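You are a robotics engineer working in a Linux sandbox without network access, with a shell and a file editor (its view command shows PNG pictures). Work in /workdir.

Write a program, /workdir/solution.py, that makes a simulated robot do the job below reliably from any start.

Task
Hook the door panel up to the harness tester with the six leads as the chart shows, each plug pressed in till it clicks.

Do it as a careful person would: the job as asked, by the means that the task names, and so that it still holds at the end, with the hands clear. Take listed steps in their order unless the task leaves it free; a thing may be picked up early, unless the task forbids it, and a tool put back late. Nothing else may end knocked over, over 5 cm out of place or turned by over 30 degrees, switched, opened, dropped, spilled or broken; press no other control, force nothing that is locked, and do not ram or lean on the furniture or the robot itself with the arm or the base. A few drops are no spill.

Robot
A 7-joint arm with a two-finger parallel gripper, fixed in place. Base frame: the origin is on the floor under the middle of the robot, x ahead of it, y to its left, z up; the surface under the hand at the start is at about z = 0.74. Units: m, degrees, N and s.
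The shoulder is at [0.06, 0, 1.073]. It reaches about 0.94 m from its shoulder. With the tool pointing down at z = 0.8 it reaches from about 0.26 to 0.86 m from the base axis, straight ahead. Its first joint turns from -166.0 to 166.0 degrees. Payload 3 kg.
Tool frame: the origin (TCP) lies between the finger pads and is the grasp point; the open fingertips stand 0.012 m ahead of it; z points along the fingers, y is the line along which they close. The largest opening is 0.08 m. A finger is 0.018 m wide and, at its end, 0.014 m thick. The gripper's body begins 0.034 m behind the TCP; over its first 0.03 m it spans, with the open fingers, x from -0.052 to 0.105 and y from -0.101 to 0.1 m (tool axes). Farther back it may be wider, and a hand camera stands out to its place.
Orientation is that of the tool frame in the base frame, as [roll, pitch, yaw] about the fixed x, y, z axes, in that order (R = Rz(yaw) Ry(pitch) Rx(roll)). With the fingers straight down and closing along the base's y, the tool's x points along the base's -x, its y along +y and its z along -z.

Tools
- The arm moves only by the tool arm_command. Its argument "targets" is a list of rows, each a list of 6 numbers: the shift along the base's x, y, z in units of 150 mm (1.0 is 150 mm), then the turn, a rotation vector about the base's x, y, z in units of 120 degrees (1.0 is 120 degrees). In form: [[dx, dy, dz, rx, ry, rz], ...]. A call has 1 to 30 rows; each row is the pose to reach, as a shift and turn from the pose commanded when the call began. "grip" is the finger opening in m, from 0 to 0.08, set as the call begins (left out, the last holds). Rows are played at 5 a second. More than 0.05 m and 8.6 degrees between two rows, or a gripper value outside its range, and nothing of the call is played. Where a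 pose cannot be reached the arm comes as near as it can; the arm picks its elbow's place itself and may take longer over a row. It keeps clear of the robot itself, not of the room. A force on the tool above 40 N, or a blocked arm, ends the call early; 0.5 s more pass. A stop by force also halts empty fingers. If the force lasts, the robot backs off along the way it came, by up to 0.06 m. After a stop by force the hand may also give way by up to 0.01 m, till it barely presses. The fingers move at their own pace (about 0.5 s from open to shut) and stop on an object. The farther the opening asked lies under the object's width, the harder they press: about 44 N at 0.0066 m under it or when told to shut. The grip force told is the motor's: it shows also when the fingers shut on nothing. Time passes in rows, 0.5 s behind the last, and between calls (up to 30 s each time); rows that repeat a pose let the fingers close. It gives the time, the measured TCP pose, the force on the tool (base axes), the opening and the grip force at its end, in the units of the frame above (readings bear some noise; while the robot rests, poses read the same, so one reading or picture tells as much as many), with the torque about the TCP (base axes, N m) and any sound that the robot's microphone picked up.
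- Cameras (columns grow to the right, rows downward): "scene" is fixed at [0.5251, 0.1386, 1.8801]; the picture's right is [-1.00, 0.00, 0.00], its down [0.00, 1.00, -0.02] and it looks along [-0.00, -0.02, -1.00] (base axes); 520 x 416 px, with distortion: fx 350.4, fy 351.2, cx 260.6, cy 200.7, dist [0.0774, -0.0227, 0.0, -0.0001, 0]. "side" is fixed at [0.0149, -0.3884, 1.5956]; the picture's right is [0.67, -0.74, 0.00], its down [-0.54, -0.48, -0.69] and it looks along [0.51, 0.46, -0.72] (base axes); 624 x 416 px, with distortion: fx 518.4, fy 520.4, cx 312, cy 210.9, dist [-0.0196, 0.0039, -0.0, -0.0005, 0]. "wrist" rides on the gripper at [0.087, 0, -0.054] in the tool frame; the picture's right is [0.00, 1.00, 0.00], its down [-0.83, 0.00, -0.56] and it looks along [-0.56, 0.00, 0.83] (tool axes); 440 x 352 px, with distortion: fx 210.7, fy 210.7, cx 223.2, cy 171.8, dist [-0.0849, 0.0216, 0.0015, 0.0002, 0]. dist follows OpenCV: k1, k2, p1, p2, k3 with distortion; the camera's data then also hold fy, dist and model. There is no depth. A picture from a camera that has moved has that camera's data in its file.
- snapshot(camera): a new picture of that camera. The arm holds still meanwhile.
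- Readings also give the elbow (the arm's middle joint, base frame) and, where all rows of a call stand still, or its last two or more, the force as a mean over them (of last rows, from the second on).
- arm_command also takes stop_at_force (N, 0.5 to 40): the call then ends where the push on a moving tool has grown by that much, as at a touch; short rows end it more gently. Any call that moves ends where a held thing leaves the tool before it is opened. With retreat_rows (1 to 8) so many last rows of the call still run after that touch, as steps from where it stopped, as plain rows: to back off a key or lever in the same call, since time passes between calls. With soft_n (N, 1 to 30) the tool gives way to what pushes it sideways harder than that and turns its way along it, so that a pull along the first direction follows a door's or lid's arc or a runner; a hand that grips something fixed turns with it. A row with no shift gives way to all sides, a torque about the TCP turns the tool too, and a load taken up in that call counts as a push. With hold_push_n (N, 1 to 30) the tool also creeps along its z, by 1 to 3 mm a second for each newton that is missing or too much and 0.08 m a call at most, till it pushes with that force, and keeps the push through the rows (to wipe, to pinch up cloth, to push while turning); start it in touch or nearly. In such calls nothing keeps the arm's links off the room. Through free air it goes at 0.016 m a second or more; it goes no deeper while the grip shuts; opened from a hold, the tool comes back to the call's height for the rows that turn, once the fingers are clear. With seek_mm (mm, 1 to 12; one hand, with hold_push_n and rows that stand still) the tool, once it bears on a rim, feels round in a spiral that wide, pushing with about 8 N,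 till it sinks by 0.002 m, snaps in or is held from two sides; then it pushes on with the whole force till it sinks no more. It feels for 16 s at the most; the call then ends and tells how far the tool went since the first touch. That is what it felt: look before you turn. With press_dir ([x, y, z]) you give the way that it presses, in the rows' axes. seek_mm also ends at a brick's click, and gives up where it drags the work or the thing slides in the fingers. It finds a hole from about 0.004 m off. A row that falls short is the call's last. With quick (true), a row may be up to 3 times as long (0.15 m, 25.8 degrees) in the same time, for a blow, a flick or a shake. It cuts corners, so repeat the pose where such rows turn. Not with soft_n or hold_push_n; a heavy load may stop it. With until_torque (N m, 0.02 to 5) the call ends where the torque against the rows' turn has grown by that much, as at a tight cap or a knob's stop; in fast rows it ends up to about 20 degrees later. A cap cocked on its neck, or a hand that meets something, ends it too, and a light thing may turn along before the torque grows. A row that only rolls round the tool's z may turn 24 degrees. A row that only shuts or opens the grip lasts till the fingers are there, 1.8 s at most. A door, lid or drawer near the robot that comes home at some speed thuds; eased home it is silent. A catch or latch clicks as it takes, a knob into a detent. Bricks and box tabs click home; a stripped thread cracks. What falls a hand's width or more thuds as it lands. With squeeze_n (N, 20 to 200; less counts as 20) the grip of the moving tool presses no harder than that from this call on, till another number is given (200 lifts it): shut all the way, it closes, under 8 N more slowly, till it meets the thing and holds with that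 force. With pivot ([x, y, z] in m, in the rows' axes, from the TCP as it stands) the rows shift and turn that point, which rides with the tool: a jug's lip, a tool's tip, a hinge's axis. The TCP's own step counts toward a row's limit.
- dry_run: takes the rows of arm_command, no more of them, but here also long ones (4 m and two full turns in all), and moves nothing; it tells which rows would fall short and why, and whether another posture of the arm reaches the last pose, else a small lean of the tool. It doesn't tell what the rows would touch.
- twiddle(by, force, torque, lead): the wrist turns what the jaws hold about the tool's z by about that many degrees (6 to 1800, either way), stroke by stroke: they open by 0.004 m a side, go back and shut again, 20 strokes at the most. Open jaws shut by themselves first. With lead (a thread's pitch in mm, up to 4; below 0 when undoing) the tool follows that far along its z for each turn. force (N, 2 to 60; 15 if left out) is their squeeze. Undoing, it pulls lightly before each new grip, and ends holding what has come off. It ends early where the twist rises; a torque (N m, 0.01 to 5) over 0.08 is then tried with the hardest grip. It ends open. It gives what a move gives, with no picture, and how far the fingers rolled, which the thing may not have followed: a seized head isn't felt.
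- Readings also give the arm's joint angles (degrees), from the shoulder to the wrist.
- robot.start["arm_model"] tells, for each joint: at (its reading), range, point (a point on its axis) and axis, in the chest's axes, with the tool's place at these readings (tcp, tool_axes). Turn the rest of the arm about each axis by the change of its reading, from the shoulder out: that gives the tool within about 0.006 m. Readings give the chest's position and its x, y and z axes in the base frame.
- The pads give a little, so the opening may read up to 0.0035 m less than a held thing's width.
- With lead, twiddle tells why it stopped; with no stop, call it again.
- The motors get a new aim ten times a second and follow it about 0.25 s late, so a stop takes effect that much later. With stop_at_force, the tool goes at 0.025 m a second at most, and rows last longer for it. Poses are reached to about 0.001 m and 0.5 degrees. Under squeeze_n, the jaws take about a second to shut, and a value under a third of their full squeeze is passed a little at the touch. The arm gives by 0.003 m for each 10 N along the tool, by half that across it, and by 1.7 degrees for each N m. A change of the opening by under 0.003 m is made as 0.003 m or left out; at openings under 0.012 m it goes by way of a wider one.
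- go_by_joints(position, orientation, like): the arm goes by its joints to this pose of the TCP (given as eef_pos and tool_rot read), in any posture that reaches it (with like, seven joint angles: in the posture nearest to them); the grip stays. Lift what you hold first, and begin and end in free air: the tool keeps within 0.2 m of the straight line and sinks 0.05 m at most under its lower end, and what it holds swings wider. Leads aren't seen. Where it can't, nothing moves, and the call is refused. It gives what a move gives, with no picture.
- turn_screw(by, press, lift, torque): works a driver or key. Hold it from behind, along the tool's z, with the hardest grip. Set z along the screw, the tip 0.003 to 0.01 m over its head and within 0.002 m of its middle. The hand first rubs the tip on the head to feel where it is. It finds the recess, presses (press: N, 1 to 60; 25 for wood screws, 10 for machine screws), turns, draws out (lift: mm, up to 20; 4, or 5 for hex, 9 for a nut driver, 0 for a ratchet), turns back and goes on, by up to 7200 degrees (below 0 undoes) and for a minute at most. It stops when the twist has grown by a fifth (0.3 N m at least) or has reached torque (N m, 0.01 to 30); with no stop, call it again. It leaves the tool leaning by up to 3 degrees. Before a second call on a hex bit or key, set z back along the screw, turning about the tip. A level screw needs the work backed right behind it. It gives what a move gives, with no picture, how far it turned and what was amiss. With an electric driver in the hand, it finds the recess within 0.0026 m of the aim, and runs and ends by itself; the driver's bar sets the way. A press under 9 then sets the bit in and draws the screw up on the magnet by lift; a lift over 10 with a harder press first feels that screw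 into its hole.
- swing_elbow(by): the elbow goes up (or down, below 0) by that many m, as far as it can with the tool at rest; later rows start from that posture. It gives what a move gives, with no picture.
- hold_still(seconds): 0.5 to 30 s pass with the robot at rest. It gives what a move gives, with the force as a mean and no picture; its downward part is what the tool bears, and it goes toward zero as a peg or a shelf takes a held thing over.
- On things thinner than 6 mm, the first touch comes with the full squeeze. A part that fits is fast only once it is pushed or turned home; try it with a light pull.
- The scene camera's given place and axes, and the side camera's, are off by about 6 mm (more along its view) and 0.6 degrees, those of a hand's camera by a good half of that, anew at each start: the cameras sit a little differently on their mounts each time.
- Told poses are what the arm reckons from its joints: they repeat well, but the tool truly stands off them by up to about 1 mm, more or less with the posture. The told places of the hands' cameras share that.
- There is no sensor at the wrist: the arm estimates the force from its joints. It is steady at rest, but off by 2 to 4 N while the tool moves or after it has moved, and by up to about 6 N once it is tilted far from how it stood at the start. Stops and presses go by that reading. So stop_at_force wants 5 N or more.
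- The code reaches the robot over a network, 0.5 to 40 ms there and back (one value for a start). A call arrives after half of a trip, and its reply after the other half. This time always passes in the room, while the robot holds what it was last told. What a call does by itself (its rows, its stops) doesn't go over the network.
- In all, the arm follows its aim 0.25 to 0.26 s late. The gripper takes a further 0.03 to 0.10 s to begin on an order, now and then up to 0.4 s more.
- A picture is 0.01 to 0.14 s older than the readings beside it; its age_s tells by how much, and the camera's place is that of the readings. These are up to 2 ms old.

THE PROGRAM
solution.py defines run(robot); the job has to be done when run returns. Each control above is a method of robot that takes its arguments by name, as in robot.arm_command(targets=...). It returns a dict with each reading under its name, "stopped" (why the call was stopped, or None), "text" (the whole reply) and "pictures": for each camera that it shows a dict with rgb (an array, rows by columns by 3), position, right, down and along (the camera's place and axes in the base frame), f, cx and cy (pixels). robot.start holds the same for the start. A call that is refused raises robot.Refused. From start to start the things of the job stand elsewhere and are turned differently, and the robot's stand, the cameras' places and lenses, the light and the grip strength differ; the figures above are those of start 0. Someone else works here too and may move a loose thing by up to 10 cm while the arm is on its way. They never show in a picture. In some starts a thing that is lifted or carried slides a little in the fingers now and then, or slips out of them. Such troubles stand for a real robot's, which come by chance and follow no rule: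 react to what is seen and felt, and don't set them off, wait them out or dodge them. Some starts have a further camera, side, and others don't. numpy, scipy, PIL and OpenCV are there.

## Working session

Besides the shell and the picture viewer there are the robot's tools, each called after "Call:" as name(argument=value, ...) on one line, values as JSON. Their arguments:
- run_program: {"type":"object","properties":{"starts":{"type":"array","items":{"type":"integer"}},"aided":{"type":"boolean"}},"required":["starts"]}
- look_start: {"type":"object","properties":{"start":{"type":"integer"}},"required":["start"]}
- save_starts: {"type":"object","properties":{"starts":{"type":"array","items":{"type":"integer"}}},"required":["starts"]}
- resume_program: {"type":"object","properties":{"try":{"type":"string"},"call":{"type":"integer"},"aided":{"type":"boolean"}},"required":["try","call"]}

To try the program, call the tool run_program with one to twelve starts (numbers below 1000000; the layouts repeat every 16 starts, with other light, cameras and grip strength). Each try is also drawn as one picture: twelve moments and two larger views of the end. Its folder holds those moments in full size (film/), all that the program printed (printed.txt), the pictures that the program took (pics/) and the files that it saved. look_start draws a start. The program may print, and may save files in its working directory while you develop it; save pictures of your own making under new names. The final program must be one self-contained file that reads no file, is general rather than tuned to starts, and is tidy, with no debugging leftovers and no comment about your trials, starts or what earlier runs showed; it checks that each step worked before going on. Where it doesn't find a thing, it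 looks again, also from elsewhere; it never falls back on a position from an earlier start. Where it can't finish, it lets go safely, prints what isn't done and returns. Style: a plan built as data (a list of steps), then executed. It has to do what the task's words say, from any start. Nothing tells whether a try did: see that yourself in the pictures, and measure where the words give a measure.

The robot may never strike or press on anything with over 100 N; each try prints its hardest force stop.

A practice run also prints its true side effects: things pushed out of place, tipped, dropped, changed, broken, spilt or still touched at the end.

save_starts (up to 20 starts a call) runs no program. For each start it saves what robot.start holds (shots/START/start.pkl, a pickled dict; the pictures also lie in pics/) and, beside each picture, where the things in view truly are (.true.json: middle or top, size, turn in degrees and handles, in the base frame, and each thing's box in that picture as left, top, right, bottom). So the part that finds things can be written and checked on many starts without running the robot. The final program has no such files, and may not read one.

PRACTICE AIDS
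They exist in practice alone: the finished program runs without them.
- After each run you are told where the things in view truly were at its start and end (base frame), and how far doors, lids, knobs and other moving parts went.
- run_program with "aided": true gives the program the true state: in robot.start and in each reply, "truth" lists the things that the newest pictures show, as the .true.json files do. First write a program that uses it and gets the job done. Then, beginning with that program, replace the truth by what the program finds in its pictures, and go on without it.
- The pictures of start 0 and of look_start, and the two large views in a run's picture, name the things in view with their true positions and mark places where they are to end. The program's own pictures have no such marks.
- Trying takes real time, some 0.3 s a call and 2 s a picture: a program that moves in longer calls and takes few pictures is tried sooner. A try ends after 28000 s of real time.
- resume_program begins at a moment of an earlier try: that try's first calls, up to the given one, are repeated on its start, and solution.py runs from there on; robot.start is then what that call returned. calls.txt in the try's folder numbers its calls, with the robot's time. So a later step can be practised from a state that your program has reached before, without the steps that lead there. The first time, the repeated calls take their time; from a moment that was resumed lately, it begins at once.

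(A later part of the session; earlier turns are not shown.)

```bash
cd /workdir && ls src && wc -l src/*.py && cat src/b_arm.py
```

```text
a_base.py
b_arm.py
c_boxes.py
d_chart.py
e_plugs.py
e_z_hold.py
f_bench.py
g_job.py
h_plan.py
z_dev.py
zz_run.py
   199 src/a_base.py
   162 src/b_arm.py
   131 src/c_boxes.py
    83 src/d_chart.py
   225 src/e_plugs.py
   117 src/e_z_hold.py
   157 src/f_bench.py
   786 src/g_job.py
    53 src/h_plan.py
   139 src/z_dev.py
    10 src/zz_run.py
  2062 total


# ---------------------------------------------------------------- the arm

class Arm:
    """Moves the tool and keeps the newest readings."""

    def __init__(self, robot):
        self.robot, self.state = robot, robot.start
        self.model = robot.start["arm_model"]
        self.chest = frame(robot.start["chest position"], np.array(robot.start["chest axes"]).T)
        self.correction = np.eye(4)
        self.clicked, self.pops = False, 0                      # plugs heard going home and coming out
        self.told_mount = inverse(self.pose) @ Picture(robot.start["pictures"]["wrist"]).told

    @property
    def pose(self):
        rotation = Rotation.from_euler("xyz", self.state["tool_rot"], degrees=True)
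        return frame(self.state["eef_pos"], rotation.as_matrix())

    @property
    def position(self):
        return self.pose[:3, 3]

    @property
    def opening(self):
        return self.state["opening"]

    @property
    def slipped(self):
        """Whether the last move ended because something slid out of the fingers."""
        return "left the tool" in str(self.state.get("stopped"))

    def snap(self, camera="wrist"):
        data = self.robot.snapshot(camera=camera)["pictures"][camera]
        return Picture(data, self.correction if camera == "wrist" else np.eye(4))

    def viewpoint(self, target, distance, facing, tilt):
        """The tool pose that has the target in the clear part of the hand's picture."""
        camera = hand((0, 0, 0), facing, tilt) @ self.told_mount
        return hand(target - apply(camera, unit(Z - 0.2 * Y) * distance), facing, tilt)

    def forward(self, joints):
        """The tool pose at these joint angles, and its Jacobian."""
        pose, axes, points = self.chest, [], []
        for axis, point, change in zip(self.model["axis"], self.model["point"],
                                       joints - np.array(self.model["at"])):
            axes.append(pose[:3, :3] @ axis)
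            points.append(apply(pose, point))
            spin = cv2.Rodrigues(np.radians(change) * np.array(axis))[0]
            pose = pose @ frame(point - spin @ point, spin)
        pose = pose @ frame(self.model["tcp"], np.array(self.model["tool_axes"]).T)
        return pose, np.vstack([np.cross(axes, pose[:3, 3] - np.array(points)).T, np.transpose(axes)])

    def posture(self, pose):
        """Joint angles for a pose with the elbow up, or None where there are none."""
        azimuth, facing, _ = self.parts(pose)
        joints = np.array([azimuth, 20, 0, 115, 0, 45, azimuth - facing])
        for _ in range(30):
            now, jacobian = self.forward(joints)
            error = np.r_[pose[:3, 3] - now[:3, 3],
                          cv2.Rodrigues(pose[:3, :3] @ now[:3, :3].T)[0].ravel()]
            if np.abs(error).max() < 1e-3:
                low, high = np.array(self.model["range"]).T
                return joints if np.all((joints > low + 4) & (joints < high - 4)) else None
            scaled = jacobian * [1, 1, 0.5, 1, 0.5, 1, 1]
            step = scaled.T @ np.linalg.solve(scaled @ scaled.T + 1e-4 * np.eye(6), error)
            step = np.degrees(step) * [1, 1, 0.5, 1, 0.5, 1, 1]
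            joints = joints + step * min(1.0, 20 / np.abs(step).max())
        return None

    def strain(self, pose):
        """How awkward a pose is for the arm: 0 is easy, infinite is out of reach."""
        joints = self.posture(pose)
        if joints is None:
            return np.inf
        excess = [abs(joints[4]) - 50, abs(joints[6] + 45) - 140, 40 - joints[3], joints[3] - 148, 20 - joints[5]]
        return np.maximum(excess, 0) @ (1, 1, 1, 2.5, 2.5) / 30

    def at_height(self, pose, z):
        """The pose at another height, drawn in where the arm is too short for it."""
        pose = shifted(pose, Z * (z - pose[2, 3]))
        arm = apply(pose, Z * -0.21) - apply(self.chest, self.model["point"][1])
        level = arm * (1, 1, 0)
        return shifted(pose, -unit(level) * max(np.linalg.norm(level) - np.sqrt(0.775 ** 2 - 1.2 * arm[2] ** 2), 0))

    @staticmethod
    def parts(pose):
        """A pose's azimuth, its facing within the wrist's range, and its lean."""
        azimuth = heading(pose[:3, 3])
        upright = Rotation.from_matrix(pose[:3, :3] @ DOWN)
        _, _, z, w = upright.as_quat()
        facing = wrap(2 * np.degrees(np.arctan2(z, w)), azimuth - 135)
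        lean = (Rotation.from_matrix(turn(Z, -facing)) * upright).as_rotvec(degrees=True)
        return azimuth, facing, lean

    def line(self, start, goal, step=0.04):
        """Poses from start to goal that turn the way the wrist can."""
        (_, facing0, lean0), (_, facing1, lean1) = self.parts(start), self.parts(goal)
        swing = np.hypot(facing1 - facing0, np.linalg.norm(lean1 - lean0))
        count = int(max(np.linalg.norm(goal[:3, 3] - start[:3, 3]) / step, swing / 7.5)) + 1
        return [frame(start[:3, 3] + share * (goal[:3, 3] - start[:3, 3]),
                      turn(Z, facing0 + share * (facing1 - facing0))
                      @ turn(lean0 + share * (lean1 - lean0), 1.0) @ DOWN)
                for share in np.arange(1, count + 1) / count]

    def across(self, start, goal, z, step):
        """Poses from above start to above goal at this height, all within reach."""
        first = self.at_height(start, z)
        return [first] + [self.at_height(pose, z) for pose in self.line(first, self.at_height(goal, z), step)]

    def play(self, poses, **options):
        """Run through the poses; returns why the arm stopped early, or None."""
        while poses:
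            start, rows = self.pose, []
            for pose in poses[:30]:
                spin = Rotation.from_matrix(pose[:3, :3] @ start[:3, :3].T).as_rotvec(degrees=True)
                if np.linalg.norm(spin) > 165 and rows:
                    break
                rows.append([*((pose[:3, 3] - start[:3, 3]) / 0.15).tolist(), *(spin / 120).tolist()])
            self.state = self.robot.arm_command(targets=rows, **options)
            self.clicked |= any(word in str(self.state.get("heard")) for word in ("snap", "click"))
            self.pops += str(self.state.get("heard")).count("pop")
            poses = poses[len(rows):]
            if self.state["stopped"]:
                return self.state["stopped"]
            if poses and np.linalg.norm(self.position - start[:3, 3] - np.array(rows[-1][:3]) * 0.15) > 0.006:
                return "fell short"
        return None

    def go(self, *goals, step=0.04, **options):
        poses, start = [], self.pose
        for goal in goals:
            poses += self.line(start, goal, step)
            start = goal
        return self.play(poses, **options)

    def touch(self, *goals, step=0.04, force=10):
        """A slow move that ends at a touch; returns whether it arrived."""
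        self.go(*goals, step=step, stop_at_force=force)
        return np.linalg.norm(self.position - goals[-1][:3, 3]) < 0.004

    def press(self, force, rows=5, **options):
        """Push straight down from where the tool stands."""
        self.play([self.pose] * rows, hold_push_n=force, press_dir=[0, 0, -1], **options)

    def ease(self):
        """Take the load off a tool that presses down or pulls up."""
        push = self.state["contact_force"][2]
        if abs(push) > 5:
            self.play([shifted(self.pose, Z * 0.0003 * push)] * 2)

    @property
    def twisted(self):
        """Whether the shoulder has wandered off its plain posture."""
        return abs(self.state["joint angles"][2]) > 25

    def untwist(self, pose):
        """Take up the plain posture at a pose high in free air."""
        self.state = self.robot.go_by_joints(
            position=pose[:3, 3].tolist(), like=self.posture(pose).tolist(),
            orientation=Rotation.from_matrix(pose[:3, :3]).as_euler("xyz", degrees=True).tolist())
```

```bash
cd /workdir && cat src/zz_run.py && cat src/z_dev.py && cat src/h_plan.py
```

```text
def probe(robot):
    job = resumed(robot, '055_start71', 306); arm = job.arm
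    p = arm.pose
    for cam in ('scene', 'side', 'wrist'): arm.snap(cam)
    note('again', arm.touch(shifted(p, Z * 0.07), force=8), arm.position - p[:3, 3], arm.state['contact_force'])
    arm.touch(shifted(p, -Z * 0.03)); arm.play([arm.pose] * 3, grip=0.08)
    for cam in ('scene', 'side', 'wrist'): arm.snap(cam)
    note('opened', arm.touch(shifted(p, Z * 0.07), force=8), arm.position - p[:3, 3], arm.state['contact_force'])
    for cam in ('scene', 'side', 'wrist'): arm.snap(cam)
def run(robot): dev_run(robot, probe)


# ======== dev tail ========
import pickle, time, traceback
LOG = []
class Jpeg:
    def __init__(s, rgb): s.buf = cv2.imencode('.jpg', rgb, [cv2.IMWRITE_JPEG_QUALITY, 97, cv2.IMWRITE_JPEG_SAMPLING_FACTOR, cv2.IMWRITE_JPEG_SAMPLING_FACTOR_444])[1]
    def __reduce__(s): return eval, ("__import__('cv2').imdecode(__import__('numpy').frombuffer(b, 'uint8'), 1)", {'b': s.buf.tobytes()})
class Spy:
    def __init__(s, robot): s._r = robot; s.start = robot.start; s.n = 0; s.truth = None; s.job = None; s.clock = 0; s.Refused = robot.Refused
    def __getattr__(s, name):
        f = getattr(s._r, name)
        def call(**kw):
            r = f(**kw); s.n += 1; s.clock = r.get('clock', s.clock)
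            if r.get('truth'): s.truth = r['truth']
            stack = [x.name for x in traceback.extract_stack()[:-1] if x.name not in ('call', 'wrapped', 'go', 'play', 'move', 'snap', 'view', 'run', '_run', 'execute', '<module>', '_run_code', '_run_module_as_main', 'plug_in', 'succeeds', 'dev_run', 'press')][-3:]
            if name in ('arm_command', 'swing_elbow', 'go_by_joints'):
                F = np.linalg.norm(r['contact_force'])
                LOG.append(dict(kind='move', n=s.n, name=name, kw={k: v for k, v in kw.items() if k != 'targets'}, rows=len(kw.get('targets', [])), stack=stack, r={k: v for k, v in r.items() if k not in ('pictures', 'truth', 'text')}))
                if r['stopped'] or r.get('heard') or F > 9 or name == 'go_by_joints':
                    note('   call', s.n, '/'.join(stack), 'F', np.round(r['contact_force']).astype(int).tolist(), (r['stopped'] or '')[:70], r.get('heard', ''), np.round(np.array(r.get('the tool went since the first touch', [])) * 1000, 1).tolist())
            if name == 'snapshot':
                a = s.job.arm
                p = dict(r['pictures'][kw['camera']]); p['rgb'] = Jpeg(np.asarray(p['rgb'], np.uint8))
                LOG.append(dict(kind='pic', n=s.n, cam=kw['camera'], pic=p, truth=r.get('truth'), pose=a.pose, opening=a.state['opening'], stack=stack))
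            return r
        return call
def note(*a):
    with open('notes.txt', 'a') as f: f.write(' '.join(str(x) for x in a) + '\n')
def print(*a): note('!!', *a)
def wrap_method(name, after, before=None):
    f = getattr(Job, name)
    def wrapped(self, *a, **k):
        if before: before(self, *a, **k)
        try: r = f(self, *a, **k)
        except (Trouble, self.robot.Refused): raise
        except Exception as e:
            note('!!!! BUG', traceback.format_exc()[-900:]); raise Trouble('bug')
        if after: after(self, r, *a, **k)
        return r
    setattr(Job, name, wrapped)
def true_hold(job, colour):
    for t in job.robot.truth or []:
        if t['name'] == colour + ' plug':
            c = apply(inverse(job.arm.pose), t['centre'])
            if np.linalg.norm(c) < 0.035: return c, t.get('tilt')
_fit_hold = fit_hold
FITS = []
def fit_hold(*a):
    r = _fit_hold(*a); FITS.append((r[0], r[1], a[4])); return r
def after_measure(job, pic, *a, **k):
    h = job.hold; c = apply(h.pose, Z * 0.005); ax = job.arm.pose[:3, :3] @ h.pose[:3, 2]; m, f, g = FITS[-1]
    LOG.append(dict(kind='hold', n=job.robot.n, hold=(h.middle, h.angle, h.wide), guess=(g.middle, g.angle, g.wide), colour=job.lead))
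    t = true_hold(job, job.lead)
    note('  hold@%d' % job.robot.n, '%s %.0f w%d ov%d' % (np.round(f.middle * 1000, 1).tolist(), f.angle, f.wide, f.overlap), 'guess %s %.0f' % (np.round(g.middle[[0, 2]] * 1000).tolist(), g.angle), 'match %.2f' % m, 'used' if h is f else 'KEPT',
         '| err %s tilt %.0f true %s' % (np.round((c - t[0]) * 1000, 1).tolist(), angle_between(ax, -Z), t[1]) if t else '')
wrap_method('measure', after_measure)
def after_grasp(job, r, plugs, *a, **k):
    LOG.append(dict(kind='plugs', n=job.robot.n, plugs=plugs, chosen=r and r[3], pose=r and r[0]))
    if r is None: return note('  no grasp', [np.round((inverse(job.bench.top) @ p)[:3, 3], 3).tolist() for p in plugs])
    pose, hold, opening, plug = r; P = inverse(job.bench.top) @ plug
    c = apply(plug, Z * 0.005); err = [c - t['centre'] for t in job.robot.truth or [] if t['name'].endswith('plug') and np.linalg.norm(c - t['centre']) < 0.02]
    note('  grasp@%d' % job.robot.n, 'plug', np.round(P[:3, 3], 3).tolist(), 'r %.2f' % np.linalg.norm(plug[:2, 3]), 'head %.0f pitch %.0f xup %.2f' % (heading(P[:3, 2]), 90 - angle_between(plug[:3, 2], Z), abs(plug[2, 0])), '| ang %d w%d' % (hold.angle, hold.wide), 'lean %.0f open %.0f' % (angle_between(pose[:3, 2], -Z), opening * 1000), 'of', len(plugs), 'err', np.round(np.array(err[:1]) * 1000, 1).tolist())
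wrap_method('best_grasp', after_grasp)
def dump_state(job, tag):
    b = job.bench
    LOG.append(dict(kind='state', n=job.robot.n, tag=tag, seated={(k[0].name, k[1]): v for k, v in b.seated.items()}, last_seen=dict(job.last_seen), litter={k: np.float16(v) for k, v in b.litter.items()}, places=[x.place.copy() for x in b.boxes]))
def before_plug(job, colour, box, index):
    dump_state(job, (colour, box.name, index))
    note('==', colour, box.name, index + 1, 'call', job.robot.n, 't %.0f' % job.robot.clock, 'q', np.round(job.arm.state['joint angles']).astype(int).tolist())
wrap_method('plug_in', None, before_plug)
wrap_method('recover', None)
wrap_method('inspect', None)
wrap_method('put_down', lambda job, r: note('  put down at', np.round(apply(inverse(job.bench.top), job.last_seen[job.lead])[:2], 2).tolist(), 'call', job.robot.n))
wrap_method('pinch', lambda job, r, *a: note('  pinched', np.round(job.hold.middle, 3).tolist(), 'opening', job.arm.opening, 'call', job.robot.n))
def true_z(job, box, index):
    return [round((t['centre'][2] - (0.809 if box.name == 'tester' else 0.783)) * 1000) for t in job.robot.truth or [] if t['name'].endswith('plug') and np.linalg.norm(np.array(t['centre']) - box.sockets[index]) < 0.025]
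_fit_rise = fit_rise
def fit_rise(picture, seat, colour, balance, wide):
    r = _fit_rise(picture, seat, colour, balance, wide); FITS.append(r); LOG.append(dict(kind='rise', seat=seat, colour=colour, wide=wide, fit=r)); return r
wrap_method('see_rise', lambda job, r, box, index: note('  looks@%d' % job.robot.n, r is not None and r < PROUD, 'match %.2f rise %.1f' % (FITS[-1][0], FITS[-1][1] * 1000), 'true', true_z(job, box, index)))
wrap_method('feel_rise', lambda job, r, box, index: note('  felt@%d' % job.robot.n, r if r is None else round(r * 1000, 1)))
wrap_method('aim', lambda job, r, box, index: r[1] is None or note('  cable@%d' % job.robot.n, '%.0f' % wrap(heading(r[1]) - box.away)))
wrap_method('sweep', lambda job, r, box, *a: note('  swept@%d' % job.robot.n, '%.0f' % wrap(heading(r) - box.away)))
wrap_method('draw_out', lambda job, r, box, index: note('  drawn out@%d' % job.robot.n))
BENCH0 = []
wrap_method('survey', lambda job, r: BENCH0.extend([job.bench.tester.place.copy(), job.bench.panel.place.copy(), job.bench.chart]))
wrap_method('scan_table', lambda job, r: note({k: np.round(apply(inverse(job.bench.top), v)[:2], 2).tolist() for k, v in job.last_seen.items()}))
def finish(job):
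    b = job.bench
    pickle.dump(dict(log=LOG, corr=job.arm.correction, balance=job.balance, wiring=job.wiring, bench=BENCH0, faces=b and [x.face for x in b.boxes]), open('log.pkl', 'wb'))
def restore(job, rundir, call):
    D = pickle.load(open('/workdir/runs/%s/log.pkl' % rundir, 'rb'))
    job.arm.correction, job.balance, job.wiring = D['corr'], D['balance'], D['wiring']
    BENCH0.extend(D['bench'])
    b = job.bench = Bench(Box('tester', *D['bench'][0]), Box('panel', *D['bench'][1]), D['bench'][2])
    e = [e for e in D['log'] if e['kind'] == 'state' and e['n'] <= call][-1]
    for box, face, place in zip(b.boxes, D['faces'], e['places']): box.face, box.place = face, place
    b.seated = {(getattr(b, k[0]), k[1]): v for k, v in e['seated'].items()}
    job.last_seen = dict(e['last_seen']); b.litter = {k: np.float32(v) for k, v in e['litter'].items()}
    job.robot.n = call
_run, _init = run, Job.__init__
def init(self, robot): _init(self, robot); robot.job = self
Job.__init__ = init
def dev_run(robot, body):
    spy = Spy(robot); t0 = time.process_time()
    try: body(spy)
    except Exception: note('!!!!', traceback.format_exc()[-1200:])
    job = spy.job
    try:
        for cam in robot.start['pictures']: job.arm.snap(cam)
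    finally:
        note('END seated', len(job.bench.seated) if job.bench else 0, 't %.0f' % spy.clock, 'cpu %.0f' % (time.process_time() - t0))
        finish(job)
def resumed(robot, rundir, call):
    st = dict(robot.start)
    if 'wrist' not in st.get('pictures', {}): st['pictures'] = robot._r.snapshot(camera='wrist')['pictures']
    if 'arm_model' not in st:
        import os
        n = int(rundir.split('start')[1]); n = n if os.path.exists('/workdir/shots/%d' % n) else n % 16
        st['arm_model'] = pickle.load(open('/workdir/shots/%d/start.pkl' % n, 'rb'))['arm_model']
    robot.start = st
    job = Job(robot); restore(job, rundir, call)
    return job
wrap_method('lay_anew', lambda job, r, *a: note('  laid anew@%d' % job.robot.n))
wrap_method('shed', lambda job, r, *a: note('  shed@%d' % job.robot.n))
def case(robot, cases):
    for rundir, call, count, prepare in cases:
        clock = [float(l.split()[1]) for l in open('/workdir/runs/%s/calls.txt' % rundir) if l.split()[0] == str(call)][0]
        if abs(clock - robot.start['clock']) < 0.11: break
    else: raise Exception('no case')
    job = resumed(robot, rundir, call)
    adj = pickle.load(open('/workdir/v/adj.pkl', 'rb')).get('runs/' + rundir)
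    if adj:
        job.arm.correction = adj[0]
        for box, place in zip(job.bench.boxes, adj[1]): box.place[2] = place[2]
        BENCH0[:2] = [b.place.copy() for b in job.bench.boxes]
    if prepare: prepare(job)
    execute(job, plugging_steps(job)[:count])


# ---------------------------------------------------------------- the plan

Step = collections.namedtuple("Step", "name action arguments tries")
PATIENCE = 3600                     # s; after this a step that fails is not begun again


def plugging_steps(job):
    """A step for each empty socket. Inner and short leads go first, and each lead's outer socket,
    so that a loose end never has to lie across plugs that are in."""
    leads = []
    for colour, tester_socket, panel_socket in job.wiring:
        ends = sorted([(job.bench.panel, panel_socket), (job.bench.tester, tester_socket)],
                      key=lambda end: -abs(end[1] - 2.5))
        leads.append((abs(ends[0][1] - 2.5), abs(tester_socket - panel_socket), colour, ends))
    return [Step(f"{colour} lead into {box.name} socket {index + 1}", job.plug_in, (colour, box, index), 8)
            for _, _, colour, ends in sorted(leads, key=lambda lead: lead[:2])
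            for box, index in ends if (box, index) not in job.bench.seated]


def succeeds(job, name, action, *arguments):
    try:
        action(*arguments)
    except (Trouble, job.robot.Refused, ValueError, LookupError, cv2.error) as trouble:
        print(f"{name}: {trouble}")
        return False
    return True


def execute(job, plan):
    """Do the steps in turn; one that fails is begun afresh with an empty hand."""
    for step in plan:
        job.tried = []
        for job.attempt in range(step.tries):
            if succeeds(job, step.name, step.action, *step.arguments):
                break
            succeeds(job, "get the hand clear", job.recover)
            if job.arm.state["clock"] > PATIENCE:
                return


def run(robot):
    job = Job(robot)
    execute(job, [Step("survey the bench", job.survey, (), 3)])
    if job.bench:
        execute(job, [Step("look for the leads", job.scan_table, (), 2)])
        for _ in range(3):
            if plugging_steps(job):
                execute(job, plugging_steps(job) + [Step("check the sockets", job.inspect, (), 2)])
    execute(job, [Step("park the hand", job.park, (), 2)])
    undone = [step.name for step in plugging_steps(job)] if job.bench else ["all of the job"]
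    print("Not done: " + "; ".join(undone) if undone else "All twelve plugs have clicked home.")
```

```bash
cd /workdir && sed -n 1,400p src/g_job.py
```

```text
# ---------------------------------------------------------------- the job

CRUISE_Z = TABLE_Z + 0.26           # the tool passes over the plugged leads at this height
SNAG_Z = TABLE_Z + 0.19             # below this the hand can be caught in them
HANG_Z = TABLE_Z + CABLE + 0.05     # a lead hangs clear of the table from this height
HANG_OFF = 0.05                     # and this far behind the held plug
UPRIGHT = 4.0                       # a plug is stood up to this angle from the fingers' line
SLANT = 30.0                        # and can be plugged in up to this one
LIGHT_GRIP, FIRM_GRIP = 20, 200
LIGHT_PUSH, FIRM_PUSH = 12, 28
FINGERTIP = 0.0127                  # ahead of the tool's origin
SKIM = 0.0012                       # the plug's nose passes this far over a box
FLUSH = 0.0007                      # a plug that stands higher than this may have a cable under it
PROUD = 0.0013                      # one that stands higher than this is not right home
LATCHED = 0.0042                    # and one that stands higher than this has come out of its catch
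ENTRIES = 4                         # how often a plug is put in to get it flush


def cheapest(options, extra):
    """The best of some (cost, thing), where extra(thing) is a further cost that is slow to find."""
    best = (np.inf, None)
    for cost, thing in sorted(options, key=lambda option: option[0]):
        if cost >= best[0]:
            break
        best = min(best, (cost + extra(thing), thing), key=lambda option: option[0])
    return best[1]


def backed(pose, by):
    """A tool pose drawn back along its fingers."""
    return pose @ frame(Z * -by)


def is_plug(opening):
    return THICK - 0.002 < opening < WIDE + 0.0012


class Job:
    """The robot's actions, and what it has learnt about the bench."""

    def __init__(self, robot):
        self.robot, self.arm = robot, Arm(robot)
        self.bench = self.balance = self.wiring = None
        self.lead = self.hold = None                            # the colour in work, and its plug in the fingers
        self.last_seen = {}                                     # colour -> where a loose plug lay
        self.views = []                                         # the newest pair of views
        self.attempt = 0                                        # how often the present step has failed
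        self.tried = []                                         # the grasps tried on a plug as it lies now
        self.entries = collections.Counter()                    # how often a plug has been brought to a socket
        self.unsure = set()                                     # the sockets where one may be standing loose

    # ------------------------------------------------------------ moving and looking

    def move(self, *goals, **options):
        """A move through free air."""
        why = self.arm.go(*goals, **options)
        if why:
            raise Trouble(f"the arm stopped: {why}")
        if np.linalg.norm(self.arm.position - goals[-1][:3, 3]) > 0.006:
            raise Trouble("the arm fell short")

    def travel(self, goal, **options):
        """Up, across and down to the goal with an empty hand."""
        start = self.arm.pose
        floor = max(start[2, 3], goal[2, 3])
        for z in (floor, max(floor, CRUISE_Z), max(floor, CRUISE_Z + 0.1)):
            above = self.arm.across(start, goal, z, 0.035)
            if not self.bench or all(self.bench.is_free(pose, 0.015) for pose in above[1:]):
                break
        self.move(*above, goal, goal, **options)

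    def park(self):
        """Take the hand high above the bench, with the arm in its plain posture."""
        azimuth = heading(self.bench.top[:3, 3] if self.bench else self.arm.position)
        home = hand(turn(Z, azimuth) @ (0.56, 0, TABLE_Z + 0.41), azimuth)
        try:
            self.travel(home)
        except Trouble:
            if self.arm.state["stopped"] or not self.arm.twisted:
                raise
        if self.arm.twisted:
            self.arm.untwist(home)

    def snap(self):
        """A picture from the hand; it also keeps the boxes' places up to date."""
        picture = self.arm.snap()
        for box in self.bench.boxes:
            follow(picture, box)
        return picture

    def view(self):
        view = View(self.snap(), self.balance)
        self.bench.mask(view)
        pose, half = self.arm.pose, self.arm.opening / 2
        view.blank(apply(pose, block((-0.03, -0.1, -0.05), (0.027, 0.1, -0.033))), [view.open])
        for side in (-1, 1):
            finger = taper(-0.034, (0.012, 0.014), 0.013, (0.010, 0.008)) + Y * (half + 0.0075)
            finger[0::2, 1] += 0.006
            view.blank(apply(pose, finger * (1, side, 1)), [view.open])
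        return view

    def look_at(self, target, distance, turned=0, tilt=15):
        """Two views of a place on the table, from points well apart."""
        options = []
        for facing, less, further in itertools.product((0, -40, 40, 80, -80), range(0, tilt + 16, 15),
                                                       (0, 0.04, 0.08, 0.14)):
            centre = self.arm.viewpoint(target, distance + further, heading(target) + facing, tilt - less)
            pair = [shifted(centre, centre[:3, 1] * side * 0.3 * distance) for side in (-1, 1)]
            options.append((abs(facing - turned) / 80 + less / 40 + further * 12, pair))

        def extra(pair):
            free = all(self.bench.is_free(pose, 0.02) for pose in pair)
            return sum(map(self.arm.strain, pair)) if free else np.inf

        pair = cheapest(options, extra)
        if pair is None:
            raise Trouble("there is no place to look from")
        self.views = []
        for pose in sorted(pair, key=lambda pose: np.linalg.norm(pose[:3, 3] - self.arm.position)):
            self.travel(pose, grip=0.08)
            self.views.append(self.view())
        self.bench.note_litter(self.views)

    # ------------------------------------------------------------ getting to know the bench

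    def rough_boxes(self):
        """Find both boxes: where the fixed cameras show a row of sockets, else all round."""
        places = [(box.place[:3], box.away) for data in self.robot.start["pictures"].values()
                  for score, box, _ in socket_rows(Picture(data), "tester")[:2] if score > 0.7]
        places = places[:2] + [(apply(frame(Z * TABLE_Z, turn(Z, a)), X * 0.58), a) for a in (0, 40, -40, 75, -75)]
        for place, away in places[self.attempt:]:
            self.travel(self.arm.viewpoint(place, 0.36, away, 15), grip=0.08)
            picture = self.arm.snap()
            boxes = find_boxes(picture)
            if boxes:
                return picture, boxes
        raise Trouble("the tester and the panel were not found")

    def survey(self):
        """Measure the boxes, the hand camera's mounting and the chart's place; read the chart."""
        overview, (tester, panel) = self.rough_boxes()
        gap, pictures = (tester.place[:3] + panel.place[:3]) / 2, [overview]
        for along, facing, tilt in ((0, 165, 12), (-0.03, 80, 0), (0, 0, 0), (0.03, -65, 22)):
            self.travel(self.arm.viewpoint(gap + tester.pose[:3, 0] * along, 0.21, tester.away + facing, tilt))
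            pictures.append(self.arm.snap())
        self.travel(self.arm.viewpoint(apply(panel.pose, Y * -0.03), 0.2, panel.away, 20))
        labels = self.arm.snap()
        pictures.append(labels)
        self.arm.correction = adjust(pictures, (tester, panel))
        for box in (tester, panel):
            prints = np.ma.masked_invalid([top_print(picture, box) for picture in pictures])
            box.face = np.float32(np.ma.median(prints, 0).filled(0))
        paper = labels.sample(labels.rgb, plane_points(panel.pose, np.arange(-0.16, 0.16, 0.001),
                                                       np.arange(-0.04, -0.027, 0.001))).reshape(-1, 3)
        white = paper[paper.sum(1) > np.percentile(paper.sum(1), 70)].mean(0)
        self.balance = white.mean() / white
        for along in (0, -0.1, 0.1):
            self.travel(self.arm.viewpoint(apply(tester.pose, (along, 0.23, 0.1)), 0.34, tester.away, -25))
            try:
                sheet = self.arm.snap()
                chart = find_chart(sheet, tester)
                self.wiring = read_chart(sheet, chart, labels, panel)
                self.bench = Bench(tester, panel, chart)
                return
            except Trouble as trouble:
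                print(f"{trouble}; looking from elsewhere")
        raise Trouble("the chart could not be read")

    def loose_plugs(self, colour, around, reach):
        """The unplugged plugs of this colour in the newest views."""
        seated = [box.sockets[index] + Z * LONG / 2 for box, index in self.bench.sockets_of(colour)]
        plugs = [pose for _, pose in find_plugs(self.views, colour, around, reach)
                 if all(np.linalg.norm(pose[:3, 3] - place) > 0.025 for place in seated)][:2 - len(seated)]
        if plugs:
            self.last_seen[colour] = np.mean([pose[:3, 3] for pose in plugs
                                              if np.linalg.norm((pose - plugs[0])[:3, 3]) < 0.12], 0)
        return plugs

    def scan_table(self):
        """Note where the leads lie."""
        for side in (1, -1):
            place = apply(self.bench.top, (0.3 * side, 0.07, 0))
            self.look_at(place, 0.36)
            for colour, _, _ in self.wiring:
                if colour not in self.last_seen:
                    self.loose_plugs(colour, place, 0.27)

    def locate(self):
        """Look for the lead's loose plugs: where they were, then all over the table."""
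        places = [apply(self.bench.top, (x, y, 0)) for x, y in
                  ((-0.3, 0.07), (0.3, 0.07), (0, 0.03), (-0.45, 0), (0.45, 0), (-0.25, 0.2), (0.25, 0.2))]
        if self.lead in self.last_seen:
            places.sort(key=lambda place: np.linalg.norm(place - self.last_seen[self.lead]))
            places.insert(0, None)
        turned = (0, 40, -40, 80)[self.attempt % 4]
        for place in places:
            try:
                if place is not None:
                    self.look_at(place, 0.36, turned)
                    if not self.loose_plugs(self.lead, place, 0.27):
                        continue
                for _ in range(2):
                    place = self.last_seen[self.lead]
                    self.look_at(place, 0.23, turned)
                    plugs = self.loose_plugs(self.lead, place, 0.15)
                    if not plugs or np.linalg.norm(self.last_seen[self.lead] - place) < 0.06:
                        break
                if plugs:
                    return plugs
            except Trouble as trouble:
                print(f"{trouble}; looking from elsewhere")
        self.last_seen.pop(self.lead, None)
        raise Trouble(f"no loose {self.lead} plug was found")

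    # ------------------------------------------------------------ picking a plug up

    def set_on(self, pose, opening, floor, clutter):
        """A grasp raised until the fingers clear the floor, and its cost by what lies there or failed there."""
        fingers = apply(pose, finger_points(opening))
        rise = max(floor - fingers[:, 2].min(), 0)
        pose, fingers = shifted(pose, Z * rise), fingers + Z * rise
        low = fingers[fingers[:, 2] < floor + 0.014][None]
        crowd = np.min([picture.sample(mask, low) for picture, mask in clutter], 0).sum() if low.size else 0
        again = sum(np.exp(-np.linalg.norm((pose - other)[:3, 3]) / 0.02 - np.linalg.norm((pose - other)[:3, :3]))
                    for other in self.tried)
        return pose, crowd / 8 + rise * 60 + 1.5 * again

    def awkwardness(self, pose, opening):
        """The cost of coming down to a grasp, by the room and the strain; infinite where it cannot be done."""
        room = min(self.bench.room(backed(pose, by), opening) for by in (0.003, 0.05))
        if room < 0.003:
            return np.inf
        return max(0.01 - room, 0) * 50 + max(self.arm.strain(pose), self.arm.strain(backed(pose, 0.05)))

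    def grasps(self, plug, narrow_cost):
        """Ways to take a plug, as (cost, (tool pose, hold, opening, plug))."""
        clutter = [(view.picture, view.clutter()) for view in self.views]
        floor = self.bench.floor(plug[:3, 3]) + 0.0012
        for wide, flip, angle, roll, skew in itertools.product(
                (True, False), (0, 180), range(-90, 91, 10), (0, -12, 12, -22, 22, -34, 34), (0, -14, 14)):
            hold = Hold((0.002 * np.sign(angle), 0, 0.004) + turn(Y, angle)[:, 2] * 0.003, angle, wide)
            pose = (plug @ frame(rotation=turn(Z, flip + roll)) @ inverse(hold.pose)
                    @ frame(rotation=turn(Z, skew)))
            lean = angle_between(pose[:3, 2], -Z)
            if lean > 42:
                continue
            opening = hold.width + 0.009 + 0.0002 * abs(roll) + 0.0004 * abs(skew)
            rise = floor - apply(pose, finger_points(opening))[:, 2].min()
            noseward = np.clip(rise - 0.005 + 0.00025 * abs(roll), 0, 0.006)    # a shallow grip slides back
            pose, cost = self.set_on(shifted(pose, plug[:3, 2] * noseward), opening, floor, clutter)
            hold.middle = apply(inverse(pose), plug[:3, 3]) * (1, 0, 1)
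            cost += (max(abs(angle) - 15, 0) / 50 + (abs(roll) / 20) ** 2 + abs(skew) / 14 + lean / 150
                     + 1.2 * (angle < 0) + narrow_cost * (not wide) + max(150 - hold.overlap, 0) / 45)
            if hold.middle[2] < 0.0175:
                yield cost, (pose, hold, opening, plug)

    def best_grasp(self, plugs, box, index):
        """The best way to take one of the plugs for this socket, or None where the hand has no room."""
        narrow = self.insertion(Hold((-0.005, 0, 0.012), UPRIGHT + 6, False), box, index, box.place[:3])
        options = [option for plug in plugs for option in self.grasps(plug, 4.0 * (narrow is None))]
        return cheapest(options, lambda grasp: self.awkwardness(grasp[0], grasp[2]))

    def come_round(self, pose, hold, opening):
        """Bring the open fingers round a plug: from above or, if something lies beside it, along its length."""
        above = backed(pose, 0.025)
        self.move(above)
        if self.arm.touch(pose):
            return
        for way in np.array((-0.03, 0.03)) * hold.side:
            aside = unit(pose[:3, 0] * (1, 1, 0)) * way
            if self.awkwardness(shifted(pose, aside), opening) < np.inf:
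                self.move(backed(self.arm.pose, 0.015), shifted(above, aside), step=0.015)
                if self.arm.touch(shifted(pose, aside)) and self.arm.touch(pose):
                    return
        raise Trouble("something was in the way")

    def pick(self, grasp, plugs):
        pose, hold, opening, plug = grasp
        self.tried.append(pose)
        for x, y, _ in apply(inverse(pose), [other[:3, 3] for other in plugs]):
            if abs(x) < 0.025 and 0.02 < abs(y) < opening / 2 + 0.025:
                pose = pose @ frame(Y * -np.copysign(0.002, y))
        self.travel(backed(pose, 0.05), grip=opening)
        score, seen = PlugFit([self.view()], self.lead).near(plug)
        if score < 0.3 or np.linalg.norm((seen - plug)[:3, 3]) > 0.007:
            raise Trouble("the plug is no longer where it lay")
        self.come_round(seen @ inverse(plug) @ pose, hold, opening)
        self.arm.play([self.arm.pose], grip=0.0, squeeze_n=LIGHT_GRIP)
        width = self.arm.opening
        if not THICK - 0.002 < width < np.hypot(THICK, WIDE) + 0.001:
            raise Trouble(f"the fingers closed to {width:.4f} m, which is no plug")
        self.hold = Hold(hold.middle, hold.angle, width > (THICK + WIDE) / 2 - 0.0003)
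        self.move(shifted(self.arm.pose, Z * 0.06), step=0.02)
        self.hold.wide = self.arm.opening > (THICK + WIDE) / 2 - 0.0003
        self.measure(beyond=10)

    def pinch(self, plug):
        """Take the lead by its cable, close to a plug that the hand cannot get at."""
        centre, views, opening, options = plug[:3, 3], self.views, 0.022, []
        self.look_at(centre, 0.23, tilt=45)
        clutter = [(view.picture, view.clutter()) for view in views]
        for point, direction in cable_runs(views + self.views, self.lead, centre, 0.13):
            apart = np.linalg.norm(point - centre)
            for flip, tilt in itertools.product((0, 180), (0, 20, -20, 35, -35) if 0.035 < apart < 0.12 else ()):
                pose, cost = self.set_on(backed(hand(point, direction + flip, tilt), 0.006), opening,
                                         self.bench.floor(point) + 0.0005, clutter)
                options.append((cost + apart * 15 + abs(tilt) / 50 + 3 * max(plug[:3, 2] @ unit(point - centre), 0), pose))
        pose = cheapest(options, lambda pose: self.awkwardness(pose, opening))
        if pose is None:
            raise Trouble("the hand has no room to take the lead")
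        self.tried.append(pose)
        self.travel(backed(pose, 0.05), grip=opening)
        self.move(backed(pose, 0.025))
        self.arm.touch(pose)
        self.arm.play([self.arm.pose], grip=0.0, squeeze_n=LIGHT_GRIP)
        if not 0.0008 < self.arm.opening < 0.009:
            raise Trouble("the fingers missed the cable")
        ahead = np.copysign(np.linalg.norm(centre - pose[:3, 3]), apply(inverse(pose), centre)[0])
        self.hold = Hold((ahead, 0, 0.004), np.copysign(90, ahead), True)
        self.move(shifted(self.arm.pose, Z * 0.06), step=0.02)

    def measure(self, beyond=0):
        """See how the plug sits in the fingers, heeding turns beyond so many degrees; returns the picture."""
        if not is_plug(self.arm.opening):
            raise Trouble(f"the fingers stand at {self.arm.opening:.4f} m: the plug is askew or has slipped out")
        picture = self.snap()
        match, seen = fit_hold(picture, self.arm.pose, self.lead, self.balance, self.hold)
        change = max(abs(seen.angle - self.hold.angle), np.linalg.norm(seen.middle - self.hold.middle) / 0.0005)
        if match > 0.26 and self.hold.angle > -40 and change > beyond:
            self.hold = seen
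        return picture

    # ------------------------------------------------------------ standing a plug up

    def walls(self):
        """Top edges to lever a plug's nose against, as (point, outward direction, cost of being near the sockets)."""
        for box, y, cost in ((self.bench.tester, 0.065, 0), (self.bench.tester, 0.03, 0.4), (self.bench.tester, 0.0, 0.7),
                             (self.bench.panel, -0.035, 0.7)):
            for side in (-1, 1):
                yield apply(box.pose, (side * BOX_END, y, 0)), box.pose[:3, 0] * side, cost

    def levering(self, edge, outward, lean, skew):
        """Tool poses that swing the held plug into line by leaning its nose on a wall, and the new hold."""
        hold, sign = self.hold, self.hold.side
        axis = hold.pose[:3, 2]
        lever = (hold.tip - Z * 0.003) @ axis + 0.005
        pivot = hold.tip - axis * lever
        outward = turn(Z, skew) @ outward
        half, across = (0.0035, 0.005) if hold.wide else (0.005, 0.0035)
        edge = edge + outward * across * abs(np.tan(np.radians(skew)))
        lean = min(lean, abs(hold.angle) - UPRIGHT)
        slants = np.linspace(abs(hold.angle) - lean, UPRIGHT, int((abs(hold.angle) - lean - UPRIGHT) / 4) + 2)
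        stages = [(slant, lean) for slant in slants] + [(UPRIGHT, a) for a in np.linspace(lean, 0, int(lean / 4) + 2)]
        poses = []
        for slant, tilt in stages:
            sin, cos = np.sin(np.radians(slant)), np.cos(np.radians(slant))
            depth = np.interp(slant, (UPRIGHT, 60), (0.008, 0.015))
            place = edge + outward * (lever * sin + half * cos) + Z * (lever * cos - depth)
            poses.append(hand(place, heading(outward * sign), -sign * tilt) @ frame(-pivot))
        after = Hold(pivot + turn(Y, sign * UPRIGHT)[:, 2] * (lever - TIP), sign * UPRIGHT, hold.wide, sign)
        return [shifted(poses[0], outward * 0.006)] + poses, after, outward

    def stand_up(self):
        """Turn the held plug until it points along the fingers."""
        anchor, options = self.bench.anchor(self.lead), []
        for (edge, outward, cost), lean, skew in itertools.product(self.walls(), (24, 16, 8, 0), (0, -25, 25)):
            if anchor is None or np.linalg.norm(edge - anchor) < CABLE - 0.085:
                cost += (np.linalg.norm(edge - self.arm.position) * 5 + (24 - lean) / 40 + abs(skew) / 50
                         + max(abs(self.hold.angle) - lean - 75, 0) / 10)
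                options.append((cost + 3 * (outward @ self.bench.outward(self.arm.position) < 0),
                                self.levering(edge, outward, lean, skew)))

        def extra(option):
            poses = option[0]
            if min(self.bench.room(pose, self.hold.width) for pose in poses[::3] + poses[-1:]) < 0.003:
                return np.inf
            return max(self.arm.strain(poses[0]), self.arm.strain(poses[-1]))

        best = cheapest(options, extra)
        if best is None:
            raise Trouble("there is no wall to stand the plug up against")
        poses, after, outward = best
        self.carry(shifted(poses[0], Z * 0.03 + outward * 0.008), TABLE_Z + 0.15)
        if not self.arm.touch(poses[0]):
            raise Trouble("something was in the way")
        self.move(*poses[1:], squeeze_n=LIGHT_GRIP)
        self.hold = after
        self.move(shifted(self.arm.pose, outward * 0.004), shifted(self.arm.pose, outward * 0.008 + Z * 0.012))
        self.climb_out()
        self.measure()

    # ------------------------------------------------------------ carrying a lead

    @property
    def leash(self):
        """How far the hand may take a lead from its plugged end."""
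        return CABLE - 0.085 - abs(self.hold.middle[0])
```

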